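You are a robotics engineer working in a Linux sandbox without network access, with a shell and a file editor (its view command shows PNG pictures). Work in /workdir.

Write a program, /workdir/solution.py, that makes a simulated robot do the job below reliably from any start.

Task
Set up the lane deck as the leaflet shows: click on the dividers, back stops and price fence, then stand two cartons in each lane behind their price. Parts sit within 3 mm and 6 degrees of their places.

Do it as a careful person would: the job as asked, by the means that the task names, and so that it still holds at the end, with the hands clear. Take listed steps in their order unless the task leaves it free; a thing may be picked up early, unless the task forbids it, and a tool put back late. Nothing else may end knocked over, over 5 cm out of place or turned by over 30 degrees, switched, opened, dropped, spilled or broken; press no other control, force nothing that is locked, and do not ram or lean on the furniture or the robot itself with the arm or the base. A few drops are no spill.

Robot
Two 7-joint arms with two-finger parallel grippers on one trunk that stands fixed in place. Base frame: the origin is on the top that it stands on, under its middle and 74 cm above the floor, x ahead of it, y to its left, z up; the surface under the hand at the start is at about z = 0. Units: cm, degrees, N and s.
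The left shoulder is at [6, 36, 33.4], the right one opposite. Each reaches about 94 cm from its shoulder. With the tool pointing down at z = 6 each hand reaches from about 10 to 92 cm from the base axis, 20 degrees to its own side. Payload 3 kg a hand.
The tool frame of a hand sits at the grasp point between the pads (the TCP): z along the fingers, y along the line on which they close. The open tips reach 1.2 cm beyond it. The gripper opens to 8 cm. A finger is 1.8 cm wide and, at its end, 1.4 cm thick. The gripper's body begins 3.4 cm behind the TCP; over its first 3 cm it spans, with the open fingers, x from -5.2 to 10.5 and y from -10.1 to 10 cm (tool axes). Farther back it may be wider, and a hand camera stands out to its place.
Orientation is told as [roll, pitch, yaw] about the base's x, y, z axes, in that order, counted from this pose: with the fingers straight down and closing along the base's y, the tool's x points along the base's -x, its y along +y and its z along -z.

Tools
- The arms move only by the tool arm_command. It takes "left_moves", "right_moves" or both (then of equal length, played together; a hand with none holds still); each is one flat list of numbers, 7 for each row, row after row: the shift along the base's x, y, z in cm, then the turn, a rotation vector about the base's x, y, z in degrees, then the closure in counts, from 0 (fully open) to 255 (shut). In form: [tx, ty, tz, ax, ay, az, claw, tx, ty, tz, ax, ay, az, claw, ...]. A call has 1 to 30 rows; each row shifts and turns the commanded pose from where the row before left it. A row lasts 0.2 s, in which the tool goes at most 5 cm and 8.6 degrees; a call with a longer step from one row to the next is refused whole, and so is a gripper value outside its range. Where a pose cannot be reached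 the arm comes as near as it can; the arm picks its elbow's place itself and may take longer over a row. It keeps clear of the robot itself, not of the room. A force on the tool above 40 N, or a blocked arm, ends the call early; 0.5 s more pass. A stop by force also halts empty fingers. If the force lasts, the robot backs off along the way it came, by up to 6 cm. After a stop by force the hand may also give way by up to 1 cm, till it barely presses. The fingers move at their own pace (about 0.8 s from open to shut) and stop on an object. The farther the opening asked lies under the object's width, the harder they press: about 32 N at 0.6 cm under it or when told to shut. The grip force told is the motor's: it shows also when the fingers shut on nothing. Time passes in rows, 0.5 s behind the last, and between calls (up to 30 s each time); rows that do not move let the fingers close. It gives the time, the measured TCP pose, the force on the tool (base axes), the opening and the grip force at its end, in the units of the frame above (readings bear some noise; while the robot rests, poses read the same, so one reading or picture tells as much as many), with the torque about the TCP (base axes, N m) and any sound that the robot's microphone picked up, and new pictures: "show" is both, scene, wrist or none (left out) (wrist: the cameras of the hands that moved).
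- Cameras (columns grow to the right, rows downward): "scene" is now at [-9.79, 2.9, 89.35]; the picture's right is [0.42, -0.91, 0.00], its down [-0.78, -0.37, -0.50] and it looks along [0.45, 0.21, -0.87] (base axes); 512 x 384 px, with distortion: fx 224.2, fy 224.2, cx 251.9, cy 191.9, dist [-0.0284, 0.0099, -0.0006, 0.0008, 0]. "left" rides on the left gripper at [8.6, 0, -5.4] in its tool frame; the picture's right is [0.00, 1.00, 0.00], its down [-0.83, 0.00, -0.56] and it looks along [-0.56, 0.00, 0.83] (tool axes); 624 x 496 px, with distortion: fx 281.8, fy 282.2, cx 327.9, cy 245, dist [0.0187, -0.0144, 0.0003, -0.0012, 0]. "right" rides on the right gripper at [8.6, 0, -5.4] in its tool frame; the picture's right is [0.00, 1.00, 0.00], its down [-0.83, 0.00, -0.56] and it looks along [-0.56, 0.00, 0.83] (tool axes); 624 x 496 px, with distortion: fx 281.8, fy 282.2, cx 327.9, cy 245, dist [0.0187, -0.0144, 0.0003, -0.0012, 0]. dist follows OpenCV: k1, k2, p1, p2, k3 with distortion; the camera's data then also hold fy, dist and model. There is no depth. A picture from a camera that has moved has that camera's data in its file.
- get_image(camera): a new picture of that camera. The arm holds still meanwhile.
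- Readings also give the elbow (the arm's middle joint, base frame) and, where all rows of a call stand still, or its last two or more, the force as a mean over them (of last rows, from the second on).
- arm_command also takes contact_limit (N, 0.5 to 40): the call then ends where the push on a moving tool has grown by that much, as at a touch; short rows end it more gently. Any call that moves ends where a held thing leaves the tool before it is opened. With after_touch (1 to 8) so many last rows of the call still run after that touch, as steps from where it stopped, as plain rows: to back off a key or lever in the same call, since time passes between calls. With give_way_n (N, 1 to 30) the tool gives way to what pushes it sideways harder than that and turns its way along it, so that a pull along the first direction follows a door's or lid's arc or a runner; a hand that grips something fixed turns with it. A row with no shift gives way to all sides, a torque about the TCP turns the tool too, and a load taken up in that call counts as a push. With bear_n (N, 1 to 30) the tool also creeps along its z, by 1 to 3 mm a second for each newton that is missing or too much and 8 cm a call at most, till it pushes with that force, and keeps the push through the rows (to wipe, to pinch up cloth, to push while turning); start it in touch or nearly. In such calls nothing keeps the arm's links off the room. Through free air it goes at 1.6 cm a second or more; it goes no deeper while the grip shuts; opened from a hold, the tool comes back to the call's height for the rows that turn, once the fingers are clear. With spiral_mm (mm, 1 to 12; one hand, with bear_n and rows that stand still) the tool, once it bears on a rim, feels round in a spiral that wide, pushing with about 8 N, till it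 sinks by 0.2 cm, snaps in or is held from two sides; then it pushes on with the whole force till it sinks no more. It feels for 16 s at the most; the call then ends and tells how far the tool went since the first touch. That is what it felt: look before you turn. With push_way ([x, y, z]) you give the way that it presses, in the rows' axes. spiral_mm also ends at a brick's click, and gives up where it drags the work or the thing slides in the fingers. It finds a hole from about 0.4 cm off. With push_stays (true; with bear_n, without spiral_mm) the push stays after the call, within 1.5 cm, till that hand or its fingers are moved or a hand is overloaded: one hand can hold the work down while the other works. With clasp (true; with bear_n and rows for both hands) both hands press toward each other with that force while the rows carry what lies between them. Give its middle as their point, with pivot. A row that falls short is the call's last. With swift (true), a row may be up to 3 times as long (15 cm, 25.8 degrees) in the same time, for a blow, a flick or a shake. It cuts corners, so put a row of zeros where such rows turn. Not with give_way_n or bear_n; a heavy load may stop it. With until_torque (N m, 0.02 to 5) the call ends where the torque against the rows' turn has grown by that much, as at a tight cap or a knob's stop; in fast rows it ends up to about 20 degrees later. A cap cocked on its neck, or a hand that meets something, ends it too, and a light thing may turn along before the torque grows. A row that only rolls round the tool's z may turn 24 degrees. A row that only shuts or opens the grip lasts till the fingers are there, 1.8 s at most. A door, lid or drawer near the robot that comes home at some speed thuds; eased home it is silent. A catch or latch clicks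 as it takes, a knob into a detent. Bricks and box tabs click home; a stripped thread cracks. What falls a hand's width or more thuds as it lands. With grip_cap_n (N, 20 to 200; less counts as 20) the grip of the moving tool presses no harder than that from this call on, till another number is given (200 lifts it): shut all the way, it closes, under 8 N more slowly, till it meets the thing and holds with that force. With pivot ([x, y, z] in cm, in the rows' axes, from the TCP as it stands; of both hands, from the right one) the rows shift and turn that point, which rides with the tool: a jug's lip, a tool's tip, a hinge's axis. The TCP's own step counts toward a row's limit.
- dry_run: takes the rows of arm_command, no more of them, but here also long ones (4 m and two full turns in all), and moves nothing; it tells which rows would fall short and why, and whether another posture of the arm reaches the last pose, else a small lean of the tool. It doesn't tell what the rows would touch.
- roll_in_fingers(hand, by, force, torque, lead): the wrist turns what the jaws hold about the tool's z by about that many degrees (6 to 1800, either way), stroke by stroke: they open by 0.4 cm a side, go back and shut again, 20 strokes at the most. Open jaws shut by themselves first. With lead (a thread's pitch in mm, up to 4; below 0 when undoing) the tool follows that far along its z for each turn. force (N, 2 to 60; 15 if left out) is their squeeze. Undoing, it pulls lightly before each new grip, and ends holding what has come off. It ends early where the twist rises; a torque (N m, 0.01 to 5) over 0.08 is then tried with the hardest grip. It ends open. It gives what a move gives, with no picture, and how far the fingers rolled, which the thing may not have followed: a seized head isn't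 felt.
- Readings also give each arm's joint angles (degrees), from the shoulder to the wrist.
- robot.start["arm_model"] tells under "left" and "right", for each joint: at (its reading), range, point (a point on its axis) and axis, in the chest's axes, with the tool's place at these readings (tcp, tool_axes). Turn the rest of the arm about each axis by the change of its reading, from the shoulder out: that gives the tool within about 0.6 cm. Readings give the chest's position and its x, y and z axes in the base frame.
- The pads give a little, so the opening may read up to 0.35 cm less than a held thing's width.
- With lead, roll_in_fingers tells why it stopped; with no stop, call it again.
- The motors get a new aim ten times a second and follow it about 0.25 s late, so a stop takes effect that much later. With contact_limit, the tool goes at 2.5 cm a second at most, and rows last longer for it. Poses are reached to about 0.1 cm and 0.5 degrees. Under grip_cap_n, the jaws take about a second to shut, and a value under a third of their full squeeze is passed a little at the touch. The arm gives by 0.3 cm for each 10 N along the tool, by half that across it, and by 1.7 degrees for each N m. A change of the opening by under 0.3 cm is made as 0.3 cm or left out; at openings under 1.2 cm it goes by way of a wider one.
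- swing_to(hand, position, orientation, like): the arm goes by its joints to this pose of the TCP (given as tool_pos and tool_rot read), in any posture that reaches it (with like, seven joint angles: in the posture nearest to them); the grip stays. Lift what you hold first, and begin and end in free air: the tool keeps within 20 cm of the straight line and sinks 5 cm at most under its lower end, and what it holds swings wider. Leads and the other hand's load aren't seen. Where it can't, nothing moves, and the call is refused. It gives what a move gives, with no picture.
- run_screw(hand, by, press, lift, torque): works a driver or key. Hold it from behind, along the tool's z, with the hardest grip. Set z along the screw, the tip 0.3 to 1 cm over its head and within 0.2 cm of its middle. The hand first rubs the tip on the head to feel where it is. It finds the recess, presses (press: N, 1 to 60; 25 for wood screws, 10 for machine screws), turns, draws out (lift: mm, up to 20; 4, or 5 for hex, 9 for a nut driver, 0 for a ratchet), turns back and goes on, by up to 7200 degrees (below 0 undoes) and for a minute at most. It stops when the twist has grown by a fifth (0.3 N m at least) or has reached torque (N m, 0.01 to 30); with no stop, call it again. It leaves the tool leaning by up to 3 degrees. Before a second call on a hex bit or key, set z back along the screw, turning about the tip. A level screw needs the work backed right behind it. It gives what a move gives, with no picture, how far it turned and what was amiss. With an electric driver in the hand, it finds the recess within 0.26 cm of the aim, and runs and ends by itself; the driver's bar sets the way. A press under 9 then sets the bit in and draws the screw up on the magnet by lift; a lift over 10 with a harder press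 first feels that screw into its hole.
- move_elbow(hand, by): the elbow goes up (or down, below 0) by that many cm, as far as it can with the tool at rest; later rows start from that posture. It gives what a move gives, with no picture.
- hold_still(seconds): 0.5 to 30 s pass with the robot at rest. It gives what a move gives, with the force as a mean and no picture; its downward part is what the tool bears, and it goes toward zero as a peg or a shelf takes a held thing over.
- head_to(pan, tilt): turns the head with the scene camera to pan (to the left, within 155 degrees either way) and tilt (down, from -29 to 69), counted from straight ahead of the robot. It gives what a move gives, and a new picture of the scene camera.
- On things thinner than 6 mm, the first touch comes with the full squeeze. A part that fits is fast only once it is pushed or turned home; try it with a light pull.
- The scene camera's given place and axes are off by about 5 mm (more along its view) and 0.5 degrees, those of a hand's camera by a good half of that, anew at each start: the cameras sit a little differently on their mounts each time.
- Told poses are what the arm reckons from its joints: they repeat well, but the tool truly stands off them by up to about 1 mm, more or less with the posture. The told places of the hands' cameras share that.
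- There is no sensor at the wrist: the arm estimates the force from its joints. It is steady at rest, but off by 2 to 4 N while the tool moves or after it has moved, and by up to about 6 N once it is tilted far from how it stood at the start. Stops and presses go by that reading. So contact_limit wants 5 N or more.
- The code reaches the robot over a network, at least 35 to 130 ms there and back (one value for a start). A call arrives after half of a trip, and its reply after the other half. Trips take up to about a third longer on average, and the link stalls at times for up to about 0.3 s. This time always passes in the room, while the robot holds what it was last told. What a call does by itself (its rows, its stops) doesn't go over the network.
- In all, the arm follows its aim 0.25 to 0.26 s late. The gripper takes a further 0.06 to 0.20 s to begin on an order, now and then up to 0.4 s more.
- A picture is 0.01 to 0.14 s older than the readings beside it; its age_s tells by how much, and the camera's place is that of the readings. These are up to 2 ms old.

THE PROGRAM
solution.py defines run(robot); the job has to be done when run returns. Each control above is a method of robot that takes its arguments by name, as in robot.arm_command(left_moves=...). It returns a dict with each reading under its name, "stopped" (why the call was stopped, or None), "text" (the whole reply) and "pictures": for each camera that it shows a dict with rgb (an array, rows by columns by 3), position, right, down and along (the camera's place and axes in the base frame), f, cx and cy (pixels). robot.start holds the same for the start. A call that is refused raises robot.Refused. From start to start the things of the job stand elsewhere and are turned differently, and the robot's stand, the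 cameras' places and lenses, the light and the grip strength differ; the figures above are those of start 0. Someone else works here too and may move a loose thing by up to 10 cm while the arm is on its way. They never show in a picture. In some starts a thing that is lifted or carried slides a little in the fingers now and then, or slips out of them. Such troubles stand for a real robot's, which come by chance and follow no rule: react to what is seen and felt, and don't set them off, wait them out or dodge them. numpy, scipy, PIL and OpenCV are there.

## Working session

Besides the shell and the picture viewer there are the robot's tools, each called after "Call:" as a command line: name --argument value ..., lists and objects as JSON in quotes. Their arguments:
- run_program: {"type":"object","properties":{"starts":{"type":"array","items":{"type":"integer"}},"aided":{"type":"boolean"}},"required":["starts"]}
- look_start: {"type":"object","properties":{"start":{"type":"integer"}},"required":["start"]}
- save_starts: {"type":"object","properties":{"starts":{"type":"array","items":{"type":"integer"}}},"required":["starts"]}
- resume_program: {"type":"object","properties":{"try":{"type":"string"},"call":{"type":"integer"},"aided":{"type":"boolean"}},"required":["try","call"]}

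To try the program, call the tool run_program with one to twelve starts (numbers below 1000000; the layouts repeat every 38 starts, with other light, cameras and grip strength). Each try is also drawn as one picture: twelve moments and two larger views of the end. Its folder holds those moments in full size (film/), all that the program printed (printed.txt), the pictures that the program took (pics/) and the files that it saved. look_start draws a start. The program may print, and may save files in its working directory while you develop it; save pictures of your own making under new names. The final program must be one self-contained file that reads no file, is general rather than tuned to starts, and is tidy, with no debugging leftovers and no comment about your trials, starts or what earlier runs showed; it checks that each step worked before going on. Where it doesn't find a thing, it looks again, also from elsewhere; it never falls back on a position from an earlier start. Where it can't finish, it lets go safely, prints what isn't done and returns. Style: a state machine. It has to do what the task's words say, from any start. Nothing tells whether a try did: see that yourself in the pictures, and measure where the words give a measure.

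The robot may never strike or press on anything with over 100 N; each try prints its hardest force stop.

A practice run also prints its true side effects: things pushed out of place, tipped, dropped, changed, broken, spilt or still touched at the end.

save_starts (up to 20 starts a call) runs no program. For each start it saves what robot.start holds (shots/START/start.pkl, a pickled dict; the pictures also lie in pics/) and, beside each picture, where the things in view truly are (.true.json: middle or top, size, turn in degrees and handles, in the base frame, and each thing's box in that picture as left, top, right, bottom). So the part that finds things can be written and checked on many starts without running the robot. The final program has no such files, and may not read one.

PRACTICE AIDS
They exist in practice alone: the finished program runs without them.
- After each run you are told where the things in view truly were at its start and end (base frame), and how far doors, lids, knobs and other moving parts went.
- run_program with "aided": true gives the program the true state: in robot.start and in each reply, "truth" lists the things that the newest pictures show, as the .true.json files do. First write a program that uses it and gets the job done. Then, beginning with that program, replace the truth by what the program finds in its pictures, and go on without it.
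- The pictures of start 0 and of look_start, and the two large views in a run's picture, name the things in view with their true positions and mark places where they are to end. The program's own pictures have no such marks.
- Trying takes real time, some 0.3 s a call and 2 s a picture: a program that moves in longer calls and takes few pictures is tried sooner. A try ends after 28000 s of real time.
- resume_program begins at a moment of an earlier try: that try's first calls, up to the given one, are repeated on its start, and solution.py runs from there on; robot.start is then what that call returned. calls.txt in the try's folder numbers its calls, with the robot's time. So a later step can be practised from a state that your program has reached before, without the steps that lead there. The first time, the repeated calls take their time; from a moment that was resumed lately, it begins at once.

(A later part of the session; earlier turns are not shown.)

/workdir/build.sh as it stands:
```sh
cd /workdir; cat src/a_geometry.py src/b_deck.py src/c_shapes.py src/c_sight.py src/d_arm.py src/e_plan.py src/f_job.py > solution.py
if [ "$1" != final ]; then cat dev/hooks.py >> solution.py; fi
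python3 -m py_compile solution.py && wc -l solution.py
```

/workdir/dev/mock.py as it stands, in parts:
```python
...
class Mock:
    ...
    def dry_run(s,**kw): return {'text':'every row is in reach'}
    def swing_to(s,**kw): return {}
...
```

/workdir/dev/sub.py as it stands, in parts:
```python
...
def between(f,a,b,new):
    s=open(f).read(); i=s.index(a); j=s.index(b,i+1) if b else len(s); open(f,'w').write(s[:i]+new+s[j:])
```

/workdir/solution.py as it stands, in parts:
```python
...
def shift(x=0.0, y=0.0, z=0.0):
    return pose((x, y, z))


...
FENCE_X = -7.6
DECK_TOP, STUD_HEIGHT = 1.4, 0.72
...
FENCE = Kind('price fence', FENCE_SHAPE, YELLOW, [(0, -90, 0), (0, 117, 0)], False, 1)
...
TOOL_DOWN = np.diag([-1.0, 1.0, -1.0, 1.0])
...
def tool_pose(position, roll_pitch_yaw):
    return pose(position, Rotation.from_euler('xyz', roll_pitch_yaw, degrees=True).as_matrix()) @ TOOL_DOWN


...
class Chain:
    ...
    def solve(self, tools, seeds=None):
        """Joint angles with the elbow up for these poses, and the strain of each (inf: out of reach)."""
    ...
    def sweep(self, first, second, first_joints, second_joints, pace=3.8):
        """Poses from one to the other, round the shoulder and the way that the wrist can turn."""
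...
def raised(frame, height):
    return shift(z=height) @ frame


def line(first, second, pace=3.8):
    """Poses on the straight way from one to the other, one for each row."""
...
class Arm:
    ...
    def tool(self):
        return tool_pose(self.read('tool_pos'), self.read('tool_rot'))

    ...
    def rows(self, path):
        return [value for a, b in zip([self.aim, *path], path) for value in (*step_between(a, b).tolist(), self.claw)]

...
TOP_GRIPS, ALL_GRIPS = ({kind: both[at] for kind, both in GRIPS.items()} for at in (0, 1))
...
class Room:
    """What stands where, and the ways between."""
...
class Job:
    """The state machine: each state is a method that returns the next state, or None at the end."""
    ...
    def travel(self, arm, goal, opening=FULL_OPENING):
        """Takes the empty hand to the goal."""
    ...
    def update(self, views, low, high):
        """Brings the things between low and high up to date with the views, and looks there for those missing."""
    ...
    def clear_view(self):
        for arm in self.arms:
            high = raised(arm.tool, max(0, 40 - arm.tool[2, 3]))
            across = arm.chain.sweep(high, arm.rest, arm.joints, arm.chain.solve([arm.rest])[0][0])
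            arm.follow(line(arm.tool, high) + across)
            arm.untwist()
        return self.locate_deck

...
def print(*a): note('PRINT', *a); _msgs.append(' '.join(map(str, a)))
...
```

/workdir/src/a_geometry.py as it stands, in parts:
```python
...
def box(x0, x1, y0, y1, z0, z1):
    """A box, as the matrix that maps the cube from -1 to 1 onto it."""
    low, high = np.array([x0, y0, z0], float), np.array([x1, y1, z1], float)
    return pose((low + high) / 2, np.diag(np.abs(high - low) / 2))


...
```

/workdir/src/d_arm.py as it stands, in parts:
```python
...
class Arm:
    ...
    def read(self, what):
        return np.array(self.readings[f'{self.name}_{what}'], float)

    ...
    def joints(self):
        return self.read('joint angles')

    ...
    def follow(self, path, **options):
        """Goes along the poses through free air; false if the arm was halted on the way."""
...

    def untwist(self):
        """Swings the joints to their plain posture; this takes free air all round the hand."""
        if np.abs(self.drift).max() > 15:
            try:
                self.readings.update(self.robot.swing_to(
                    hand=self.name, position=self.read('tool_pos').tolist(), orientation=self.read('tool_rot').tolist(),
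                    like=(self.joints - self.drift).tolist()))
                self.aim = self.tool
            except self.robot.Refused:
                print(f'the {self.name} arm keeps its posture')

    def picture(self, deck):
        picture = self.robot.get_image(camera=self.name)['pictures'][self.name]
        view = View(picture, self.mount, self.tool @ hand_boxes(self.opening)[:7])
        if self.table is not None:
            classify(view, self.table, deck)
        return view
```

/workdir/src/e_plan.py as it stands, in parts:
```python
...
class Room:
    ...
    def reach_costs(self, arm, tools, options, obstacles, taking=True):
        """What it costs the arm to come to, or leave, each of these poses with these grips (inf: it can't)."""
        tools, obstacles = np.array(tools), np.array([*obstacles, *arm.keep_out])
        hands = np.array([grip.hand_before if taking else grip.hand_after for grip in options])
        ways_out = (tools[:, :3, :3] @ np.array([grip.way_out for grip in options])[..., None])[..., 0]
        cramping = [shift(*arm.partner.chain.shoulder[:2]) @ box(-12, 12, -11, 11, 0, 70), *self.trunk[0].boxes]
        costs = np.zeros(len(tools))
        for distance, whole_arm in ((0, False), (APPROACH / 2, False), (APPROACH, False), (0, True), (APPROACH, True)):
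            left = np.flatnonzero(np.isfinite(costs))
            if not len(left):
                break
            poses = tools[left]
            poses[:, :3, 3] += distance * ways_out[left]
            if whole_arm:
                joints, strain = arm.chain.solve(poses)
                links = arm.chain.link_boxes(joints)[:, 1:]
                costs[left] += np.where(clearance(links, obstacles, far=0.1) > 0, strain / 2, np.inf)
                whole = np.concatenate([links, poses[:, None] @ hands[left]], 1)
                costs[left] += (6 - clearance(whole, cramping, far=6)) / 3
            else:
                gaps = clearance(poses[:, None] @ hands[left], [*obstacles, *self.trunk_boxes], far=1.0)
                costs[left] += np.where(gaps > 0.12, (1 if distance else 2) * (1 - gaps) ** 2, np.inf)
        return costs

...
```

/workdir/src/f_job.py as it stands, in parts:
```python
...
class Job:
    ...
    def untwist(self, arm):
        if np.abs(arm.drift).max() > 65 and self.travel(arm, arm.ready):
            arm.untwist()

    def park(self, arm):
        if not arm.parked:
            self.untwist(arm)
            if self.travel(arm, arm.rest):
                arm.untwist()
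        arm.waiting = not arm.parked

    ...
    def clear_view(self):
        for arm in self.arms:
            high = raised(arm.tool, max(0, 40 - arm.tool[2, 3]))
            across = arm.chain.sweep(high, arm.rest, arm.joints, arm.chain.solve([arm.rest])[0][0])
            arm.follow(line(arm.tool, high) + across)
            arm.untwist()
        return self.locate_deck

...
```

```bash
cd /workdir && sh build.sh final && cat >> solution.py <<'EOF'


def run(robot):
    np.set_printoptions(suppress=True, linewidth=200, precision=1)
    j = Job(robot); j.clear_view(); L, R = j.arms
    deck = shift(33.4, 31); j.room = room = Room(j.arms, deck); room.clutter = []
    goal = deck @ shift(FENCE_X, 0, DECK_TOP)
    gs = [g for g in TOP_GRIPS[FENCE] if abs(g.tool[1, 3]) < 3.7 and abs(g.tool[2, 3] - 3.4) < .01 and abs(g.tool[1,3])>3]
    out = open('exp.txt', 'w')
    def swing(arm, tool, like):
        rpy = Rotation.from_matrix((tool @ TOOL_DOWN)[:3, :3]).as_euler('xyz', degrees=True)
        j.readings.update(robot.swing_to(hand=arm.name, position=tool[:3, 3].tolist(), orientation=rpy.tolist(), like=list(map(float, like)))); arm.aim = arm.tool
    def test(tag):
        s = ''
        for g in gs:
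            t = goal @ g.tool
            q, st = R.chain.solve([t])
            if not np.isfinite(st[0]): s += ' - '; continue
            top = raised(t, 9); path = R.chain.sweep(R.tool, raised(t, 20), R.joints, q[0]) + line(raised(t, 20), t, 2.0)
            corners = np.unique(np.linspace(0, len(path) - 1, 30).round().astype(int))
            r = robot.dry_run(right_moves=R.rows([path[a] for a in corners]))['text']
            s += ' OK' if 'every row' in r else ' A ' if 'other arm' in r else ' B ' if 'body' in r else ' ? '
        print(tag, 'L', L.joints, 'R', R.joints, file=out); print(s, file=out, flush=True)
    print(''.join('%3d' % g.tool[1, 3] for g in gs), file=out)
    print(''.join('%3d' % np.degrees(np.arcsin(g.tool[1, 2])) for g in gs), file=out)
    print(''.join('%3d' % round(g.tool[0, 1]) for g in gs), file=out)
    q0 = L.joints
    for stage in ('rest', 'plain'):
        if stage == 'plain':
            t = tool_pose((46, 4, 42), (0, 0, 0)); j.travel(R, t); swing(R, t, R.chain.solve([t])[0][0])
        for q1 in (-78, -40, 0, 36):
            like = q0.copy(); like[2] += like[0] - q1; like[0] = q1
            swing(L, L.rest, like); test(stage)
EOF
python3 -m py_compile solution.py
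```

```text
2301 solution.py
```

Call:
run_program --starts '[85]' --aided true

```text
start 85: the program ran to its end; ended at 58 s after 137 calls; force stops 0; side effects: none; picture: runs/035_start85/film.png
truly, at the start (base frame, cm): rose soap carton middle [47.0, 14.7, 4.3], turned -91.0 degrees; rose soap carton middle [39.6, -5.2, 4.3], turned 22.0 degrees; air freshener carton middle [20.7, 6.4, 3.9], turned -74.0 degrees; air freshener carton middle [15.1, -4.6, 3.9], turned -80.0 degrees; flush block carton middle [46.2, 5.6, 3.5], turned -113.0 degrees; flush block carton middle [39.5, 6.5, 3.5], turned -89.0 degrees; moth ball carton middle [32.1, 7.5, 3.7], turned -101.0 degrees; moth ball carton middle [33.0, 0.9, 3.7], turned 1.0 degrees; lane divider middle [26.2, 70.9, 2.0], turned -91.0 degrees; lane divider middle [28.4, 66.4, 2.0], turned -94.0 degrees; lane divider middle [31.0, 62.3, 2.0], turned -93.0 degrees; lane divider middle [29.7, 57.1, 2.0], turned -87.0 degrees; lane divider middle [30.3, 52.3, 2.0], turned -93.0 degrees; back stop middle [40.4, 64.4, 2.8], turned -93.0 degrees; back stop middle [42.1, 56.8, 2.8], turned -107.0 degrees; back stop middle [62.5, 59.9, 2.8], turned -68.0 degrees
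truly, at the end (base frame, cm): rose soap carton middle [47.0, 14.7, 4.3], turned -91.0 degrees; rose soap carton middle [39.6, -5.2, 4.3], turned 22.0 degrees; air freshener carton middle [20.7, 6.4, 3.9], turned -74.0 degrees; air freshener carton middle [15.1, -4.6, 3.9], turned -80.0 degrees; flush block carton middle [46.2, 5.6, 3.5], turned -113.0 degrees; flush block carton middle [39.5, 6.5, 3.5], turned -89.0 degrees; moth ball carton middle [32.1, 7.5, 3.7], turned -101.0 degrees; moth ball carton middle [33.0, 0.9, 3.7], turned 1.0 degrees; lane divider middle [26.2, 70.9, 2.0], turned -91.0 degrees; lane divider middle [28.4, 66.4, 2.0], turned -94.0 degrees; lane divider middle [31.0, 62.3, 2.0], turned -93.0 degrees; lane divider middle [29.7, 57.1, 2.0], turned -87.0 degrees; lane divider middle [30.3, 52.3, 2.0], turned -93.0 degrees; back stop middle [40.4, 64.4, 2.8], turned -93.0 degrees; back stop middle [42.1, 56.8, 2.8], turned -107.0 degrees; back stop middle [62.5, 59.9, 2.8], turned -68.0 degrees
```

```bash
cd /workdir && sh build.sh; cat runs/035_start85/exp.txt
```

```text
2367 solution.py
 -3 -3 -3 -3 -3 -3 -3 -3  3  3  3  3  3  3  3  3
-29-14-14  0  0 14 14 29-29-14-14  0  0 14 14 29
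 -1  1 -1  1 -1  1 -1  1 -1  1 -1  1 -1  1 -1  1
rest L [-77.6  -2.9  -5.9 112.7  -0.2  70.3 -13.6] R [-77.3  -3.   -6.1 112.8  -0.4  70.2 -13.6]
 A  A  A  A  A  OK OK OK -  A  A  A  A  A  A  A 
rest L [-40.7  -3.9 -41.9 112.7  -2.7  70.3 -11.8] R [-77.3  -3.   -6.1 112.8  -0.4  70.3 -13.6]
 A  A  A  A  A  A  A  OK -  A  A  A  A  A  A  A 
rest L [ -4.1 -13.3 -74.3 112.7 -13.4  71.3  -3.7] R [-77.3  -3.   -6.1 112.8  -0.4  70.3 -13.6]
 A  OK OK OK OK OK OK OK -  A  A  B  B  B  B  B 
rest L [  29.7    7.  -115.9  112.7    6.6   70.6  -18.6] R [-77.3  -3.   -6.1 112.8  -0.4  70.2 -13.6]
 A  OK OK OK OK OK OK OK -  A  A  B  B  B  B  B 
plain L [-73.5  -2.9 -10.1 112.8  -0.2  70.1 -13.5] R [ 19.1   0.4  26.  105.1  -0.2  74.3  45.1]
 A  A  A  A  A  A  OK A  -  A  A  A  A  A  A  A 
plain L [-47.7  -3.9 -35.1 113.1  -2.3  69.7 -11.9] R [ 19.1   0.4  26.  105.1  -0.2  74.3  45.1]
 A  A  A  A  A  A  A  A  -  A  A  A  A  A  A  A 
plain L [ -3.7 -13.3 -74.7 112.6 -13.5  71.4  -3.5] R [ 19.    0.4  26.  105.1  -0.2  74.3  45.1]
 A  OK OK OK OK OK OK OK -  A  A  B  B  B  B  B 
plain L [  29.5    6.9 -115.6  112.7    6.6   70.4  -18.6] R [ 19.    0.4  26.  105.1  -0.2  74.3  45.1]
 A  OK OK OK OK OK OK OK -  A  A  B  B  B  B  B 
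```

```bash
cd /workdir && cat > tmp/e13.py <<'EOF'
from dev.sub import *
between(A,'    def untwist(self):','    def picture(','''    def swing(self, joints):
        """Takes the posture nearest to these joint angles, with the tool where it is; this needs free air all round."""
        if np.abs(self.joints - joints).max() > 15:
            try:
                self.readings.update(self.robot.swing_to(hand=self.name, position=self.read('tool_pos').tolist(),
                                                         orientation=self.read('tool_rot').tolist(),
                                                         like=joints.tolist()))
                self.aim = self.tool
            except self.robot.Refused:
                print(f'the {self.name} arm keeps its posture')

    def untwist(self):
        self.swing(self.joints - self.drift)

    def tuck(self):
        """Turns the shoulder to face ahead, which leaves the other hand the most room in front of it."""
        plain = self.joints - self.drift
        self.swing(plain + (plain[0] + 8 * self.side * self.chain.sense) * np.array([-1, 0, 1, 0, 0, 0, 0]))

''')
sub(J,"""        if np.abs(arm.drift).max() > 65 and self.travel(arm, arm.ready):""","""        if not arm.parked and np.abs(arm.drift).max() > 65 and self.travel(arm, arm.ready):""")
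sub(J,"""            if self.travel(arm, arm.rest):
                arm.untwist()""","""            if self.travel(arm, arm.rest):
                arm.tuck()""")
sub(J,"""            arm.follow(line(arm.tool, high) + across)
            arm.untwist()""","""            arm.follow(line(arm.tool, high) + across)
            arm.tuck()""")
sub(P,"box(-12, 12, -11, 11, 0, 70)","box(-9, 9, -12, 12, 0, 70)")
EOF
python3 -m tmp.e13 && sh build.sh && awk 'length>120 {print FILENAME":"FNR": "$0}' src/*.py
```

```text
2375 solution.py
```

Call:
run_program --starts '[85,122,138,76]' --aided true

```text
start 85: the program ran to its end; ended at 783 s after 498 calls; force stops 0; side effects: none; picture: runs/036_start85/film.png
truly, at the start (base frame, cm): rose soap carton middle [47.0, 14.7, 4.3], turned -91.0 degrees; rose soap carton middle [39.6, -5.2, 4.3], turned 22.0 degrees; air freshener carton middle [20.7, 6.4, 3.9], turned -74.0 degrees; air freshener carton middle [15.1, -4.6, 3.9], turned -80.0 degrees; flush block carton middle [46.2, 5.6, 3.5], turned -113.0 degrees; flush block carton middle [39.5, 6.5, 3.5], turned -89.0 degrees; moth ball carton middle [32.1, 7.5, 3.7], turned -101.0 degrees; moth ball carton middle [33.0, 0.9, 3.7], turned 1.0 degrees; lane divider middle [26.2, 70.9, 2.0], turned -91.0 degrees; lane divider middle [28.4, 66.4, 2.0], turned -94.0 degrees; lane divider middle [31.0, 62.3, 2.0], turned -93.0 degrees; lane divider middle [29.7, 57.1, 2.0], turned -87.0 degrees; lane divider middle [30.3, 52.3, 2.0], turned -93.0 degrees; back stop middle [40.4, 64.4, 2.8], turned -93.0 degrees; back stop middle [42.1, 56.8, 2.8], turned -107.0 degrees; back stop middle [62.5, 59.9, 2.8], turned -68.0 degrees
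truly, at the end (base frame, cm): rose soap carton middle [31.2, 42.6, 5.7], turned -90.0 degrees; rose soap carton middle [28.2, 42.5, 5.7], turned 90.0 degrees; air freshener carton middle [32.0, 34.9, 5.3], turned -90.0 degrees; air freshener carton middle [28.4, 34.8, 5.3], turned -90.0 degrees; flush block carton middle [28.5, 27.2, 4.9], turned -91.0 degrees; flush block carton middle [32.5, 27.2, 4.9], turned -90.0 degrees; moth ball carton middle [31.6, 19.6, 5.1], turned -89.0 degrees; moth ball carton middle [28.2, 19.5, 5.1], turned 90.0 degrees; lane divider middle [33.4, 31.0, 3.4], turned -90.0 degrees; lane divider middle [33.4, 46.4, 3.4], turned -90.0 degrees; lane divider middle [33.4, 38.7, 3.4], turned -90.0 degrees; lane divider middle [33.4, 15.6, 3.4], turned -90.0 degrees; lane divider middle [33.4, 23.3, 3.4], turned -90.0 degrees; back stop middle [35.9, 27.2, 4.2], turned -90.0 degrees; back stop middle [34.7, 19.5, 4.2], turned -90.0 degrees; back stop middle [34.3, 42.6, 4.2], turned -90.0 degrees
the lane deck is set up cpu 161

start 122: the program ran to its end; ended at 730 s after 463 calls; force stops 0; side effects: none; picture: runs/036_start122/film.png
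truly, at the start (base frame, cm): rose soap carton middle [44.7, 4.6, 4.3], turned -93.0 degrees; rose soap carton middle [43.6, -4.4, 4.3], turned -97.0 degrees; air freshener carton middle [21.7, 6.1, 3.9], turned -85.0 degrees; air freshener carton middle [24.7, -7.0, 3.9], turned -73.0 degrees; flush block carton middle [51.1, 7.4, 3.5], turned -103.0 degrees; flush block carton middle [54.3, -7.2, 3.5], turned -93.0 degrees; moth ball carton middle [35.3, 6.2, 3.7], turned -85.0 degrees; moth ball carton middle [32.4, -1.6, 3.7], turned -73.0 degrees; lane divider middle [27.2, 69.9, 2.0], turned -73.0 degrees; lane divider middle [32.0, 63.3, 2.0], turned -83.0 degrees; lane divider middle [31.5, 57.1, 2.0], turned -92.0 degrees; lane divider middle [27.5, 53.7, 2.0], turned -89.0 degrees; back stop middle [42.8, 69.7, 2.8], turned -70.0 degrees; back stop middle [56.0, 46.6, 2.8], turned -81.0 degrees; back stop middle [53.3, 70.5, 2.8], turned -91.0 degrees; back stop middle [62.9, 48.6, 2.8], turned -84.0 degrees
truly, at the end (base frame, cm): rose soap carton middle [31.3, 42.6, 5.7], turned -90.0 degrees; rose soap carton middle [28.2, 42.6, 5.7], turned -90.0 degrees; air freshener carton middle [31.8, 35.0, 5.3], turned -90.0 degrees; air freshener carton middle [28.4, 35.0, 5.3], turned -90.0 degrees; flush block carton middle [32.5, 27.2, 4.9], turned -89.0 degrees; flush block carton middle [28.6, 27.2, 4.9], turned -90.0 degrees; moth ball carton middle [31.6, 19.6, 5.1], turned -90.0 degrees; moth ball carton middle [28.3, 19.4, 5.1], turned -90.0 degrees; lane divider middle [33.4, 46.4, 3.4], turned -90.0 degrees; lane divider middle [33.4, 23.3, 3.4], turned -90.0 degrees; lane divider middle [33.4, 15.6, 3.4], turned -90.0 degrees; lane divider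 middle [33.4, 31.0, 3.4], turned -90.0 degrees; lane divider middle [33.4, 38.7, 3.4], turned -90.0 degrees; back stop middle [35.9, 27.2, 4.2], turned -90.0 degrees; back stop middle [34.7, 19.5, 4.2], turned -90.0 degrees; back stop middle [35.1, 34.9, 4.2], turned -90.0 degrees
the lane deck is set up cpu 136

start 138: the program ran to its end; ended at 706 s after 457 calls; force stops 0; side effects: none; picture: runs/036_start138/film.png
truly, at the start (base frame, cm): rose soap carton middle [36.5, -29.3, 4.3], turned -77.0 degrees; rose soap carton middle [39.2, -41.4, 4.3], turned -90.0 degrees; air freshener carton middle [23.5, -31.4, 3.9], turned -123.0 degrees; air freshener carton middle [20.8, -41.9, 3.9], turned -98.0 degrees; flush block carton middle [43.3, -31.8, 3.5], turned -90.0 degrees; flush block carton middle [51.6, -40.4, 3.5], turned -99.0 degrees; moth ball carton middle [29.4, -28.6, 3.7], turned -90.0 degrees; moth ball carton middle [30.2, -40.7, 3.7], turned -23.0 degrees; lane divider middle [25.3, 37.5, 2.0], turned -74.0 degrees; lane divider middle [27.6, 31.4, 2.0], turned -83.0 degrees; lane divider middle [21.6, 26.3, 2.0], turned -85.0 degrees; lane divider middle [26.2, 22.0, 2.0], turned -87.0 degrees; lane divider middle [14.8, 17.6, 2.0], turned -95.0 degrees; back stop middle [35.7, 36.7, 2.8], turned -90.0 degrees; back stop middle [38.1, 23.1, 2.8], turned -93.0 degrees; back stop middle [47.6, 32.3, 2.8], turned -112.0 degrees
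truly, at the end (base frame, cm): rose soap carton middle [26.3, 7.5, 5.7], turned -90.0 degrees; rose soap carton middle [23.3, 7.6, 5.7], turned -90.0 degrees; air freshener carton middle [26.9, -0.2, 5.3], turned -90.0 degrees; air freshener carton middle [23.4, -0.1, 5.3], turned 90.0 degrees; flush block carton middle [27.5, -7.8, 4.9], turned -90.0 degrees; flush block carton middle [23.6, -7.8, 4.9], turned -90.0 degrees; moth ball carton middle [26.6, -15.6, 5.1], turned -90.0 degrees; moth ball carton middle [23.3, -15.6, 5.1], turned -90.0 degrees; lane divider middle [28.4, 11.4, 3.4], turned -90.0 degrees; lane divider middle [28.4, -11.7, 3.4], turned -90.0 degrees; lane divider middle [28.4, -4.0, 3.4], turned -90.0 degrees; lane divider middle [28.4, -19.4, 3.4], turned -90.0 degrees; lane divider middle [28.4, 3.7, 3.4], turned -90.0 degrees; back stop middle [30.9, -7.8, 4.2], turned -90.0 degrees; back stop middle [30.1, -0.1, 4.2], turned -90.0 degrees; back stop middle [29.7, -15.5, 4.2], turned -91.0 degrees
the lane deck is set up cpu 126

start 76: the program ran to its end; ended at 755 s after 467 calls; force stops 0; side effects: none; picture: runs/036_start76/film.png
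truly, at the start (base frame, cm): rose soap carton middle [41.0, -5.6, 4.3], turned -78.0 degrees; rose soap carton middle [31.3, -19.8, 4.3], turned -89.0 degrees; air freshener carton middle [28.4, -6.6, 3.9], turned -98.0 degrees; air freshener carton middle [21.5, -3.4, 3.9], turned -84.0 degrees; flush block carton middle [50.9, -6.1, 3.5], turned -66.0 degrees; flush block carton middle [58.2, -13.3, 3.5], turned -104.0 degrees; moth ball carton middle [35.6, -3.6, 3.7], turned -92.0 degrees; moth ball carton middle [35.3, -11.4, 3.7], turned -81.0 degrees; lane divider middle [21.9, 63.4, 2.0], turned -77.0 degrees; lane divider middle [26.0, 57.8, 2.0], turned -81.0 degrees; lane divider middle [28.5, 52.0, 2.0], turned -83.0 degrees; lane divider middle [30.7, 47.2, 2.0], turned -93.0 degrees; lane divider middle [25.3, 42.6, 2.0], turned -85.0 degrees; back stop middle [37.3, 57.6, 2.8], turned -73.0 degrees; back stop middle [43.5, 48.4, 1.3], turned 141.0 degrees; back stop middle [59.2, 56.8, 2.8], turned -73.0 degrees
truly, at the end (base frame, cm): rose soap carton middle [31.3, 32.6, 5.7], turned -90.0 degrees; rose soap carton middle [28.1, 32.6, 5.7], turned -90.0 degrees; air freshener carton middle [28.5, 24.9, 5.3], turned -90.0 degrees; air freshener carton middle [31.9, 24.9, 5.3], turned -90.0 degrees; flush block carton middle [32.5, 17.1, 4.9], turned -90.0 degrees; flush block carton middle [28.5, 17.2, 4.9], turned -90.0 degrees; moth ball carton middle [28.3, 9.5, 5.1], turned -90.0 degrees; moth ball carton middle [31.5, 9.3, 5.1], turned -90.0 degrees; lane divider middle [33.4, 5.6, 3.4], turned -90.0 degrees; lane divider middle [33.4, 13.3, 3.4], turned -90.0 degrees; lane divider middle [33.4, 21.0, 3.4], turned -90.0 degrees; lane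 divider middle [33.4, 28.7, 3.4], turned -90.0 degrees; lane divider middle [33.4, 36.4, 3.4], turned -90.0 degrees; back stop middle [35.9, 17.2, 4.2], turned -90.0 degrees; back stop middle [34.3, 32.6, 4.2], turned -90.0 degrees; back stop middle [35.1, 24.9, 4.2], turned -90.0 degrees
the lane deck is set up cpu 119
```

```bash
cd /workdir && for r in runs/034_* runs/036_*; do echo $r short $(grep -c "would fall short" $r/notes.txt) swings $(grep -c " swing " $r/notes.txt) elbow $(grep -c " move_ " $r/notes.txt) outofreach $(grep -c "out of reach" $r/notes.txt) stops $(grep -c STOPPED $r/notes.txt) spiral $(grep -c -i "spiral\|felt" $r/notes.txt); done; n=$(grep -n "PRINT divider: its way" runs/034_start100/notes.txt | head -1 | cut -d: -f1); sed -n "$((n-18)),$((n+22))p" runs/034_start100/notes.txt | cut -c1-300; cat dev/ev.sh; cat dev/rs.py
```

```text
runs/034_start100 short 49 swings 16 elbow 15 outofreach 2 stops 10 spiral 0
runs/034_start78 short 3 swings 12 elbow 8 outofreach 2 stops 11 spiral 0
runs/034_start84 short 131 swings 11 elbow 12 outofreach 2 stops 5 spiral 0
runs/034_start85 short 329 swings 19 elbow 14 outofreach 1 stops 0 spiral 0
runs/034_start94 short 12 swings 8 elbow 6 outofreach 0 stops 7 spiral 0
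runs/034_start97 short 0 swings 8 elbow 5 outofreach 0 stops 6 spiral 0
runs/036_start122 short 42 swings 10 elbow 4 outofreach 1 stops 4 spiral 0
runs/036_start138 short 12 swings 8 elbow 1 outofreach 0 stops 6 spiral 0
runs/036_start76 short 1 swings 11 elbow 5 outofreach 1 stops 4 spiral 0
runs/036_start85 short 43 swings 11 elbow 3 outofreach 0 stops 4 spiral 0
STATE approach 
  #96 arm_c left rows=27 t=168.0 [26.28, 22.02, 8.12] [-0.5, 30.4, 2.6] F [-1.8, -0.4, -0.6] w 2.01 e 64.68 q [109, -9, -86, 166, 8, 42, 21]
  #97 picture 23 left
    TRUTH approach divider off(tool) [-0.06 -0.07 -0.03] tilt 0 yaw -87.0 mine -87.4 
   agree approach back stop [35.64 36.77  2.8 ] 0.74 0.28 
   agree approach back stop [38.   23.14  2.8 ] 0.00 0.00 
   agree approach divider [14.67 17.7   2.  ] 0.92 0.71 
   agree approach divider [25.31 37.61  2.  ] 0.99 0.51 
   agree approach divider [26.1  22.07  2.  ] 0.66 1.00 
   agree approach divider [21.56 26.35  2.  ] 0.96 0.79 
  #98 arm_c left rows=3 t=169.9 [26.08, 22.03, 6.09] [-0.1, 29.8, 2.6] F [-1.8, 0.2, -1.2] w 2.01 e 63.81 q [133, -12, -111, 166, 4, 37, 24]
  #99 arm_c left rows=6 t=171.6 [26.11, 22.09, 3.12] [-0.1, 29.8, 2.6] F [-0.4, 0.9, -0.9] w 2.01 e 61.3 q [145, -20, -128, 164, -9, 32, 32]
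STATE grip 
  #100 arm_c left rows=1 t=172.6 [26.11, 22.09, 3.11] [-0.1, 29.8, 2.6] F [-0.3, 0.9, -0.9] w 0.27 e 61.3 q [145, -20, -128, 164, -9, 32, 32]
STATE carry 
  #101 arm_c left rows=19 t=177.2 [28.18, -11.01, 8.07] [0.0, 29.2, -0.1] F [-2.7, 1.2, -0.8] w 0.27 e 27.81 q [164, -99, -96, 116, -72, 84, 98]
    TEXT left hand out of reach, approached as far as the arm can: row 18 (row 18: joint 1, 2 at its end (1 is at the shoulder); short by 0.7 cm and 0.0 degrees) | left joints allow a turn about the tool's z of: [300.0, -20.0]
  #102 arm_c left rows=3 t=179.0 [28.18, -11.02, 11.16] [0.0, 29.2, -0.2] F [-0.9, 1.0, -2.4] w 0.27 e 29.71 q [164, -96, -93, 117, -68, 85, 99]
PRINT divider: its way is barred
STATE reroute 2
  PLAN Move left divider [ 28.18 -11.04  10.05] -> None [43.42 25.98  0.  ] grip [0.01 0.02 3.11] 0.3 z [-0.5   0.   -0.87] cost 5.7 cpu 0.3
STATE carry 
  #104 arm_c left rows=20 t=184.2 [43.48, 26.04, 4.96] [0.0, 30.1, -45.5] F [-1.1, 1.4, -0.8] w 0.27 e 38.21 q [122, -78, -103, 132, -76, 100, 25]
  #105 move_ left rows=0 t=186.2 [43.44, 26.01, 4.93] [-0.3, 30.1, -45.8] F [-1.6, 0.9, -0.6] w 0.27 e 58.31 q [156, -28, -139, 136, -38, 58, 3]
STATE aim 
  #106 picture 24 left
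    TRUTH aim divider off(tool) [-0.07  0.06 -0.01] tilt 1 yaw -136.0 mine -135.5 
  AIM divider slide [ 0.05  0.06  0.02 -0.01  0.02  0.04] deck [0. 0. 0. 0. 0. 0.]
STATE stand 
  #107 arm_c left rows=1 t=187.3 [43.43, 25.93, 4.92] [-0.3, 30.2, -45.8] F [-0.8, 1.1, -0.5] w 0.27 e 58.1 q [155, -29, -138, 136, -38, 58, 4]
  #108 arm_c left rows=2 t=188.3 [43.46, 25.9, 4.3] [-0.3, 30.1, -45.8] F [-1.0, 2.1, -0.7] w 0.27 e 57.21 q [152, -32, -135, 136, -42, 60, 6]
  #109 arm_c left rows=5 t=190.2 [43.49, 25.85, 3.14] [-0.3, 30.1, -45.8] F [-1.5, 1.6, -1.1] w 0.27 e 54.92 q [146, -38, -130, 134, -49, 63, 11] STOPPED stopped in row 5 (left hand): the force on the tool changed by as much as was asked; the commanded pose now lies on the row's line, as far along a
    TEXT left joints allow a turn about the tool's z of: [230.0, -110.0] | stopped in row 5 (left hand): the force on the tool changed by as much as was asked; the commanded pose now lies on the row's line, as far along as the tool got
STATE release 
  #110 arm_c left rows=1 t=191.2 [43.4, 25.87, 3.14] [-0.3, 30.1, -45.8] F [-1.4, 1.0, -1.8] w 1.44 e 55.01 q [146, -38, -130, 134, -49, 63, 11]
  #111 arm_c left rows=4 t=192.5 [43.48, 25.93, 8.1] [-0.2, 30.0, -45.8] F [-0.7, 1.0, -1.0] w 1.44 e 57.49 q [137, -34, -119, 136, -45, 68, 8]
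STATE choose 3
  #113 arm_c left rows=11 t=205.4 [48.02, 28.06, 43.48] [0.2, -0.1, 0.2] F [0.5, 0.8, -1.8] w 8.02 e 61.89 q [70, -38, -46, 127, -27, 82, 35]
  #114 move_ left rows=0 t=207.0 [47.96, 27.97, 43.46] [0.3, 0.0, 0.0] F [-0.2, 1.3, -2.1] w 8.02 e 65.2 q [35, -26, -20, 128, -9, 77, 19]
  #115 swing left rows=0 t=208.5 [47.97, 27.96, 43.48] [0.2, 0.2, -0.1] F [-0.4, 0.8, -2.8] w 8.02 e 65.61 q [11, -24, 0, 128, 0, 76, 11]
  PLAN Move left divider [43.42 25.98  2.  ] -> divider 4 [ 28.25 -11.65   1.4 ] grip [0.  0.  3.1] 0.3 z [ 0.  0. -1.] cost 3.2 cpu 10.1
# key events of a run folder
grep -n -E "PRINT|STOPPED|REFUSED|FAR|Traceback|Error" runs/$1/notes.txt | sed -E 's/ q \[[^]]*\]//' | cut -c1-${2:-210}
"""Replays the logged searches: python3 -m dev.rs RUN..."""
from dev.mock import *
import dev.mock as M, sys, time, itertools
np.set_printoptions(suppress=True,linewidth=220,precision=2)
def view_of(e):
    p=dict(e['pic']); p['rgb']=cv2.imdecode(p['rgb'],1)
    v=View(p,e['mount'],e['tool']@hand_boxes(e['opening'])[:7]); classify(v,e['table'],e['deck']); return v
for run in sys.argv[1:]:
    Lg=L('/workdir/runs/%s/log.pkl'%run); done=0
    for name,g in itertools.groupby(enumerate(Lg),key=lambda x:x[1]['name']):
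        if name not in('search_near','search_table') or done>5: continue
        g=list(g); i0=g[0][0]; g=[e for _,e in g][:5 if name=='search_near' else 12]; done+=1
        j=job_of(g[0]['deck'],g[0]['things']); V=[view_of(e) for e in g]; t0=time.time()
        if name=='search_near':
            v=V[-1]; d=v.frame[:3,:3]@unit(np.array([0,-.16,1])); x,y,_=moved(inverse(j.room.deck),v.eye+d*(1-v.eye[2])/d[2])
            box_=np.maximum((x-20,y-20),WHOLE_TABLE[0]),np.minimum((x+20,y+20),WHOLE_TABLE[1])
        else: box_=WHOLE_TABLE
        old=list(j.room.things); j.update(V,*box_)
        T=[o for e in g for o in (e.get('truth') or [])]
        for t in j.room.things:
            if t not in old:
                c=[o for o in T if t.kind.name in o['name']]; o=min(c,key=lambda o:np.linalg.norm(o['centre']-t.middle)) if c else None
                near=best_views(t,V); ot=j.room.others(t); a=agreement(t,near,ot); d=np.linalg.norm(o['centre']-t.middle) if o else 99
                print(run,i0,name[7:],t.kind.name,t.middle,'tilt %.0f'%np.degrees(np.arccos(min(1,t.frame[2,2]))),'agree %.2f %.1f hits %.2f'%(*a,likeness(t,near,ot)-a[0]),'err %.2f'%d,o and o['tilt'],'BAD' if d>.5 else '',flush=True)
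        gone=[t.kind.name for t in old if t not in j.room.things]
        if j.missing() or gone: print(run,i0,name[7:],'missing',[(k.name,n) for k,n in j.missing().items()],'gone',gone,flush=True)
```

```bash
cd /workdir && for r in 036_start122 036_start76; do grep -B4 -A4 "out of reach" runs/$r/notes.txt | cut -c1-260; echo; done; sh dev/ev.sh 034_start78 170; grep -B8 -A6 "did not get there" runs/034_start100/notes.txt | cut -c1-300
```

```text
STATE carry 
  #290 arm_c right rows=30 t=409.6 [26.14, 27.74, 12.89] [0.0, -14.5, -97.5] F [0.3, -0.5, 0.1] w 0.22 e 44.39 q [33, 62, 60, 80, -51, 83, -164]
  #291 arm_c right rows=3 t=410.8 [25.23, 27.51, 10.6] [0.0, -14.6, -89.9] F [0.7, 0.8, 0.8] w 0.22 e 43.51 q [33, 64, 60, 82, -55, 82, -169]
  #292 move_ right rows=0 t=412.0 [25.23, 27.51, 10.59] [0.0, -14.5, -89.9] F [0.8, 0.7, 0.7] w 0.22 e 47.3 q [43, 54, 43, 84, -38, 73, -176]
    TEXT right hand out of reach, approached as far as the arm can: row 1
STATE aim 
  #293 picture 47 right
  AIM price fence slide [-0.    0.03  0.    0.08 -0.    0.21] deck [ 0.   -0.08 -0.08  0.05  0.02  0.04]
STATE click 

STATE carry 
  #220 arm_c left rows=30 t=329.3 [43.65, -0.69, 22.28] [-0.6, -56.2, -65.7] F [-1.3, 1.9, 1.1] w 4.14 e 52.4 q [132, -50, -101, 135, -152, 7, 92]
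  #221 arm_c left rows=7 t=331.3 [44.03, -10.07, 18.15] [-1.1, -67.7, -88.6] F [-4.2, -0.2, 0.6] w 4.14 e 38.59 q [153, -75, -113, 111, -150, -10, 63]
  #222 move_ left rows=0 t=332.2 [44.03, -10.06, 18.16] [-1.1, -67.6, -88.6] F [-4.1, -0.3, 0.5] w 4.14 e 38.71 q [153, -74, -113, 111, -150, -10, 63]
    TEXT left hand out of reach, approached as far as the arm can: row 1
STATE aim 
  #223 picture 41 left
    TRUTH aim back stop off(tool) [-0.1   0.03 -0.06] tilt 22 yaw 1.0 mine 0.2 FAR
  AIM back stop slide [ 0.01 -0.03 -0.09 -0.02  0.16  0.  ] deck [0. 0. 0. 0. 0. 0.]

144:  #121 arm_c left rows=3 t=215.5 [33.09, -4.09, 4.38] [0.6, -12.3, 179.9] F [-0.6, -1.3, 3.1] w 0.27 e 58.7 HEARD snap STOPPED stopped in row 3 (left hand): it sank a
325:    TRUTH approach back stop off(tool) [-33.26  -2.04  -1.28] tilt 0 yaw -90.0 mine -97.6 FAR
335:    TRUTH aim back stop off(tool) [-7.71  0.73  2.4 ] tilt 0 yaw -90.0 mine -90.3 FAR
386:  #257 arm_c left rows=16 t=409.3 [27.16, 0.16, 11.95] [0.4, 0.1, -90.4] F [1.5, -0.2, -2.0] w 0.0 e 64.5 STOPPED stopped in row 14 (left hand): the held thing left t
391:PRINT price fence: it slipped from the fingers
483:  #323 arm_c right rows=3 t=532.1 [25.21, -5.68, 4.35] [-0.1, 0.9, 89.9] F [2.0, 0.5, 3.7] w 0.27 e 62.31 STOPPED stopped in row 3 (right hand): it sank and bears aga
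544:  #354 arm_c right rows=5 t=571.9 [32.71, -7.84, 7.08] [-0.1, 0.1, 0.1] F [2.2, 0.3, 1.7] w 5.5 e 63.21 STOPPED stopped in row 5 (right hand): the force on the tool c
565:  #364 arm_c right rows=10 t=590.4 [33.4, -18.61, 15.65] [0.3, -14.9, -177.7] F [2.1, -0.3, -0.6] w 0.0 e 66.0 STOPPED stopped in row 9 (right hand): the held thing l
570:PRINT moth ball carton: it slipped from the fingers
623:  #393 arm_c right rows=5 t=635.3 [31.78, -15.52, 8.9] [0.3, 15.3, -0.4] F [2.0, 1.0, 0.4] w 5.46 e 64.8 STOPPED stopped in row 5 (right hand): the force on the tool 
710:    TRUTH approach flush block carton off(tool) [5.81 1.34 0.02] tilt 0 yaw -66.0 mine 111.1 FAR
711:PRINT flush block carton: it is not where it was seen
763:  #464 arm_c right rows=5 t=745.1 [28.75, -7.81, 7.05] [0.3, 0.0, -0.4] F [3.7, 2.4, 0.8] w 5.5 e 60.2 STOPPED stopped in row 5 (right hand): the force on the tool ch
776:    TRUTH approach moth ball carton off(tool) [ 0.18  0.02 -0.  ] tilt 90 yaw 141.0 mine 88.8 FAR
788:    TRUTH aim moth ball carton off(tool) [ 0.11 -0.03  0.02] tilt 45 yaw 91.0 mine -89.7 FAR
810:    TRUTH aim moth ball carton off(tool) [0.39 0.04 0.4 ] tilt 5 yaw 90.0 mine -90.1 FAR
815:  #500 arm_c left rows=7 t=819.4 [48.55, -4.16, 8.07] [0.1, -14.8, -90.3] F [-1.9, -2.5, -0.1] w 2.96 e 48.4 STOPPED stopped in row 7 (left hand): the force on the to
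828:    TRUTH approach moth ball carton off(tool) [0.11 0.31 0.03] tilt 0 yaw 90.0 mine -90.2 FAR
843:  #518 arm_c left rows=5 t=848.7 [28.31, -15.63, 9.03] [0.0, 15.0, -0.3] F [0.5, -1.5, 0.5] w 5.46 e 57.2 STOPPED stopped in row 5 (left hand): the force on the tool 
856:    TRUTH approach air freshener carton off(tool) [-0.15  0.27  0.04] tilt 0 yaw -86.0 mine 94.2 FAR
871:  #535 arm_c left rows=5 t=876.6 [28.56, -0.18, 8.98] [-0.1, -15.2, 180.0] F [-0.3, -2.4, 1.2] w 5.34 e 62.59 STOPPED stopped in row 5 (left hand): the force on the t
900:  #554 arm_c right rows=5 t=915.1 [28.25, 7.59, 9.77] [0.2, 0.0, 0.3] F [3.1, 0.5, 0.7] w 5.46 e 59.6 STOPPED stopped in row 5 (right hand): the force on the tool cha
936:PRINT the lane deck is set up
  #253 dry_run right hand would fall short: row 7, 8 (row 7: the arm would meet the other arm; short by 2.9 cm and 3.0 degrees; another posture of the arm reaches the last pose)
  PLAN Move right divider [25.31 37.61  2.  ] -> divider 1 [28.36 11.45  1.4 ] grip [0.  0.  3.1] 0.3 z [ 0.  0. -1.] cost 10.4 cpu 1.9
STATE approach 
  #255 dry_run right hand would fall short: row 10 (row 10: the arm would meet the other arm; short by 2.9 cm and 3.0 degrees; no clear posture reaches the last pose from here; it does with the tool turned by [14.0, 4.0, 0.0] degrees about the base axes)
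  #256 dry_run right hand would fall short: row 9 (row 9: the arm would meet the other arm; short by 1.9 cm and 2.0 degrees; no clear posture reaches the last pose from here; it does with the tool turned by [14.0, 4.0, 0.0] degrees about the base axes)
  #258 arm_c right rows=26 t=454.2 [47.9, -27.97, 43.47] [0.2, 0.1, -0.4] F [1.2, 0.1, -0.4] w 8.02 e 65.3 q [-10, -25, 17, 128, 8, 76, 4]
  #259 dry_run right hand would fall short: row 26 (row 26: the arm would meet the other arm; short by 1.7 cm and 4.0 degrees; no clear posture reaches the last pose from here; it does with the tool turned by [14.0, 4.0, 0.0] degrees about the base axes)
  #260 dry_run right hand would fall short: row 26 (row 26: the arm would meet the other arm; short by 1.7 cm and 4.0 degrees; no clear posture reaches the last pose from here; it does with the tool turned by [14.0, 4.0, 0.0] degrees about the base axes)
PRINT divider: the hand did not get there
STATE search_near 
  #262 arm_c right rows=20 t=459.3 [12.01, -89.89, 39.39] [0.0, 0.2, -70.4] F [1.6, -0.8, 1.3] w 8.02 e 65.4 q [-48, -4, -35, 113, -2, 70, -12]
  #263 swing right rows=0 t=461.1 [12.01, -89.88, 39.43] [0.0, 0.2, -70.3] F [1.5, -0.1, 1.9] w 8.02 e 65.39 q [-81, -3, -3, 113, 0, 70, -13]
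  #265 arm_c left rows=16 t=465.9 [33.08, 37.65, 25.92] [0.1, 29.9, 0.5] F [0.4, 1.3, 0.5] w 8.02 e 63.31 q [-46, -32, 43, 152, 14, 84, -19]
  #266 move_ left rows=0 t=467.1 [33.08, 37.66, 25.93] [0.2, 29.9, 0.5] F [0.6, 1.3, -0.2] w 8.02 e 64.99 q [-27, -26, 24, 152, 7, 82, -10]
  #267 picture 41 left
```

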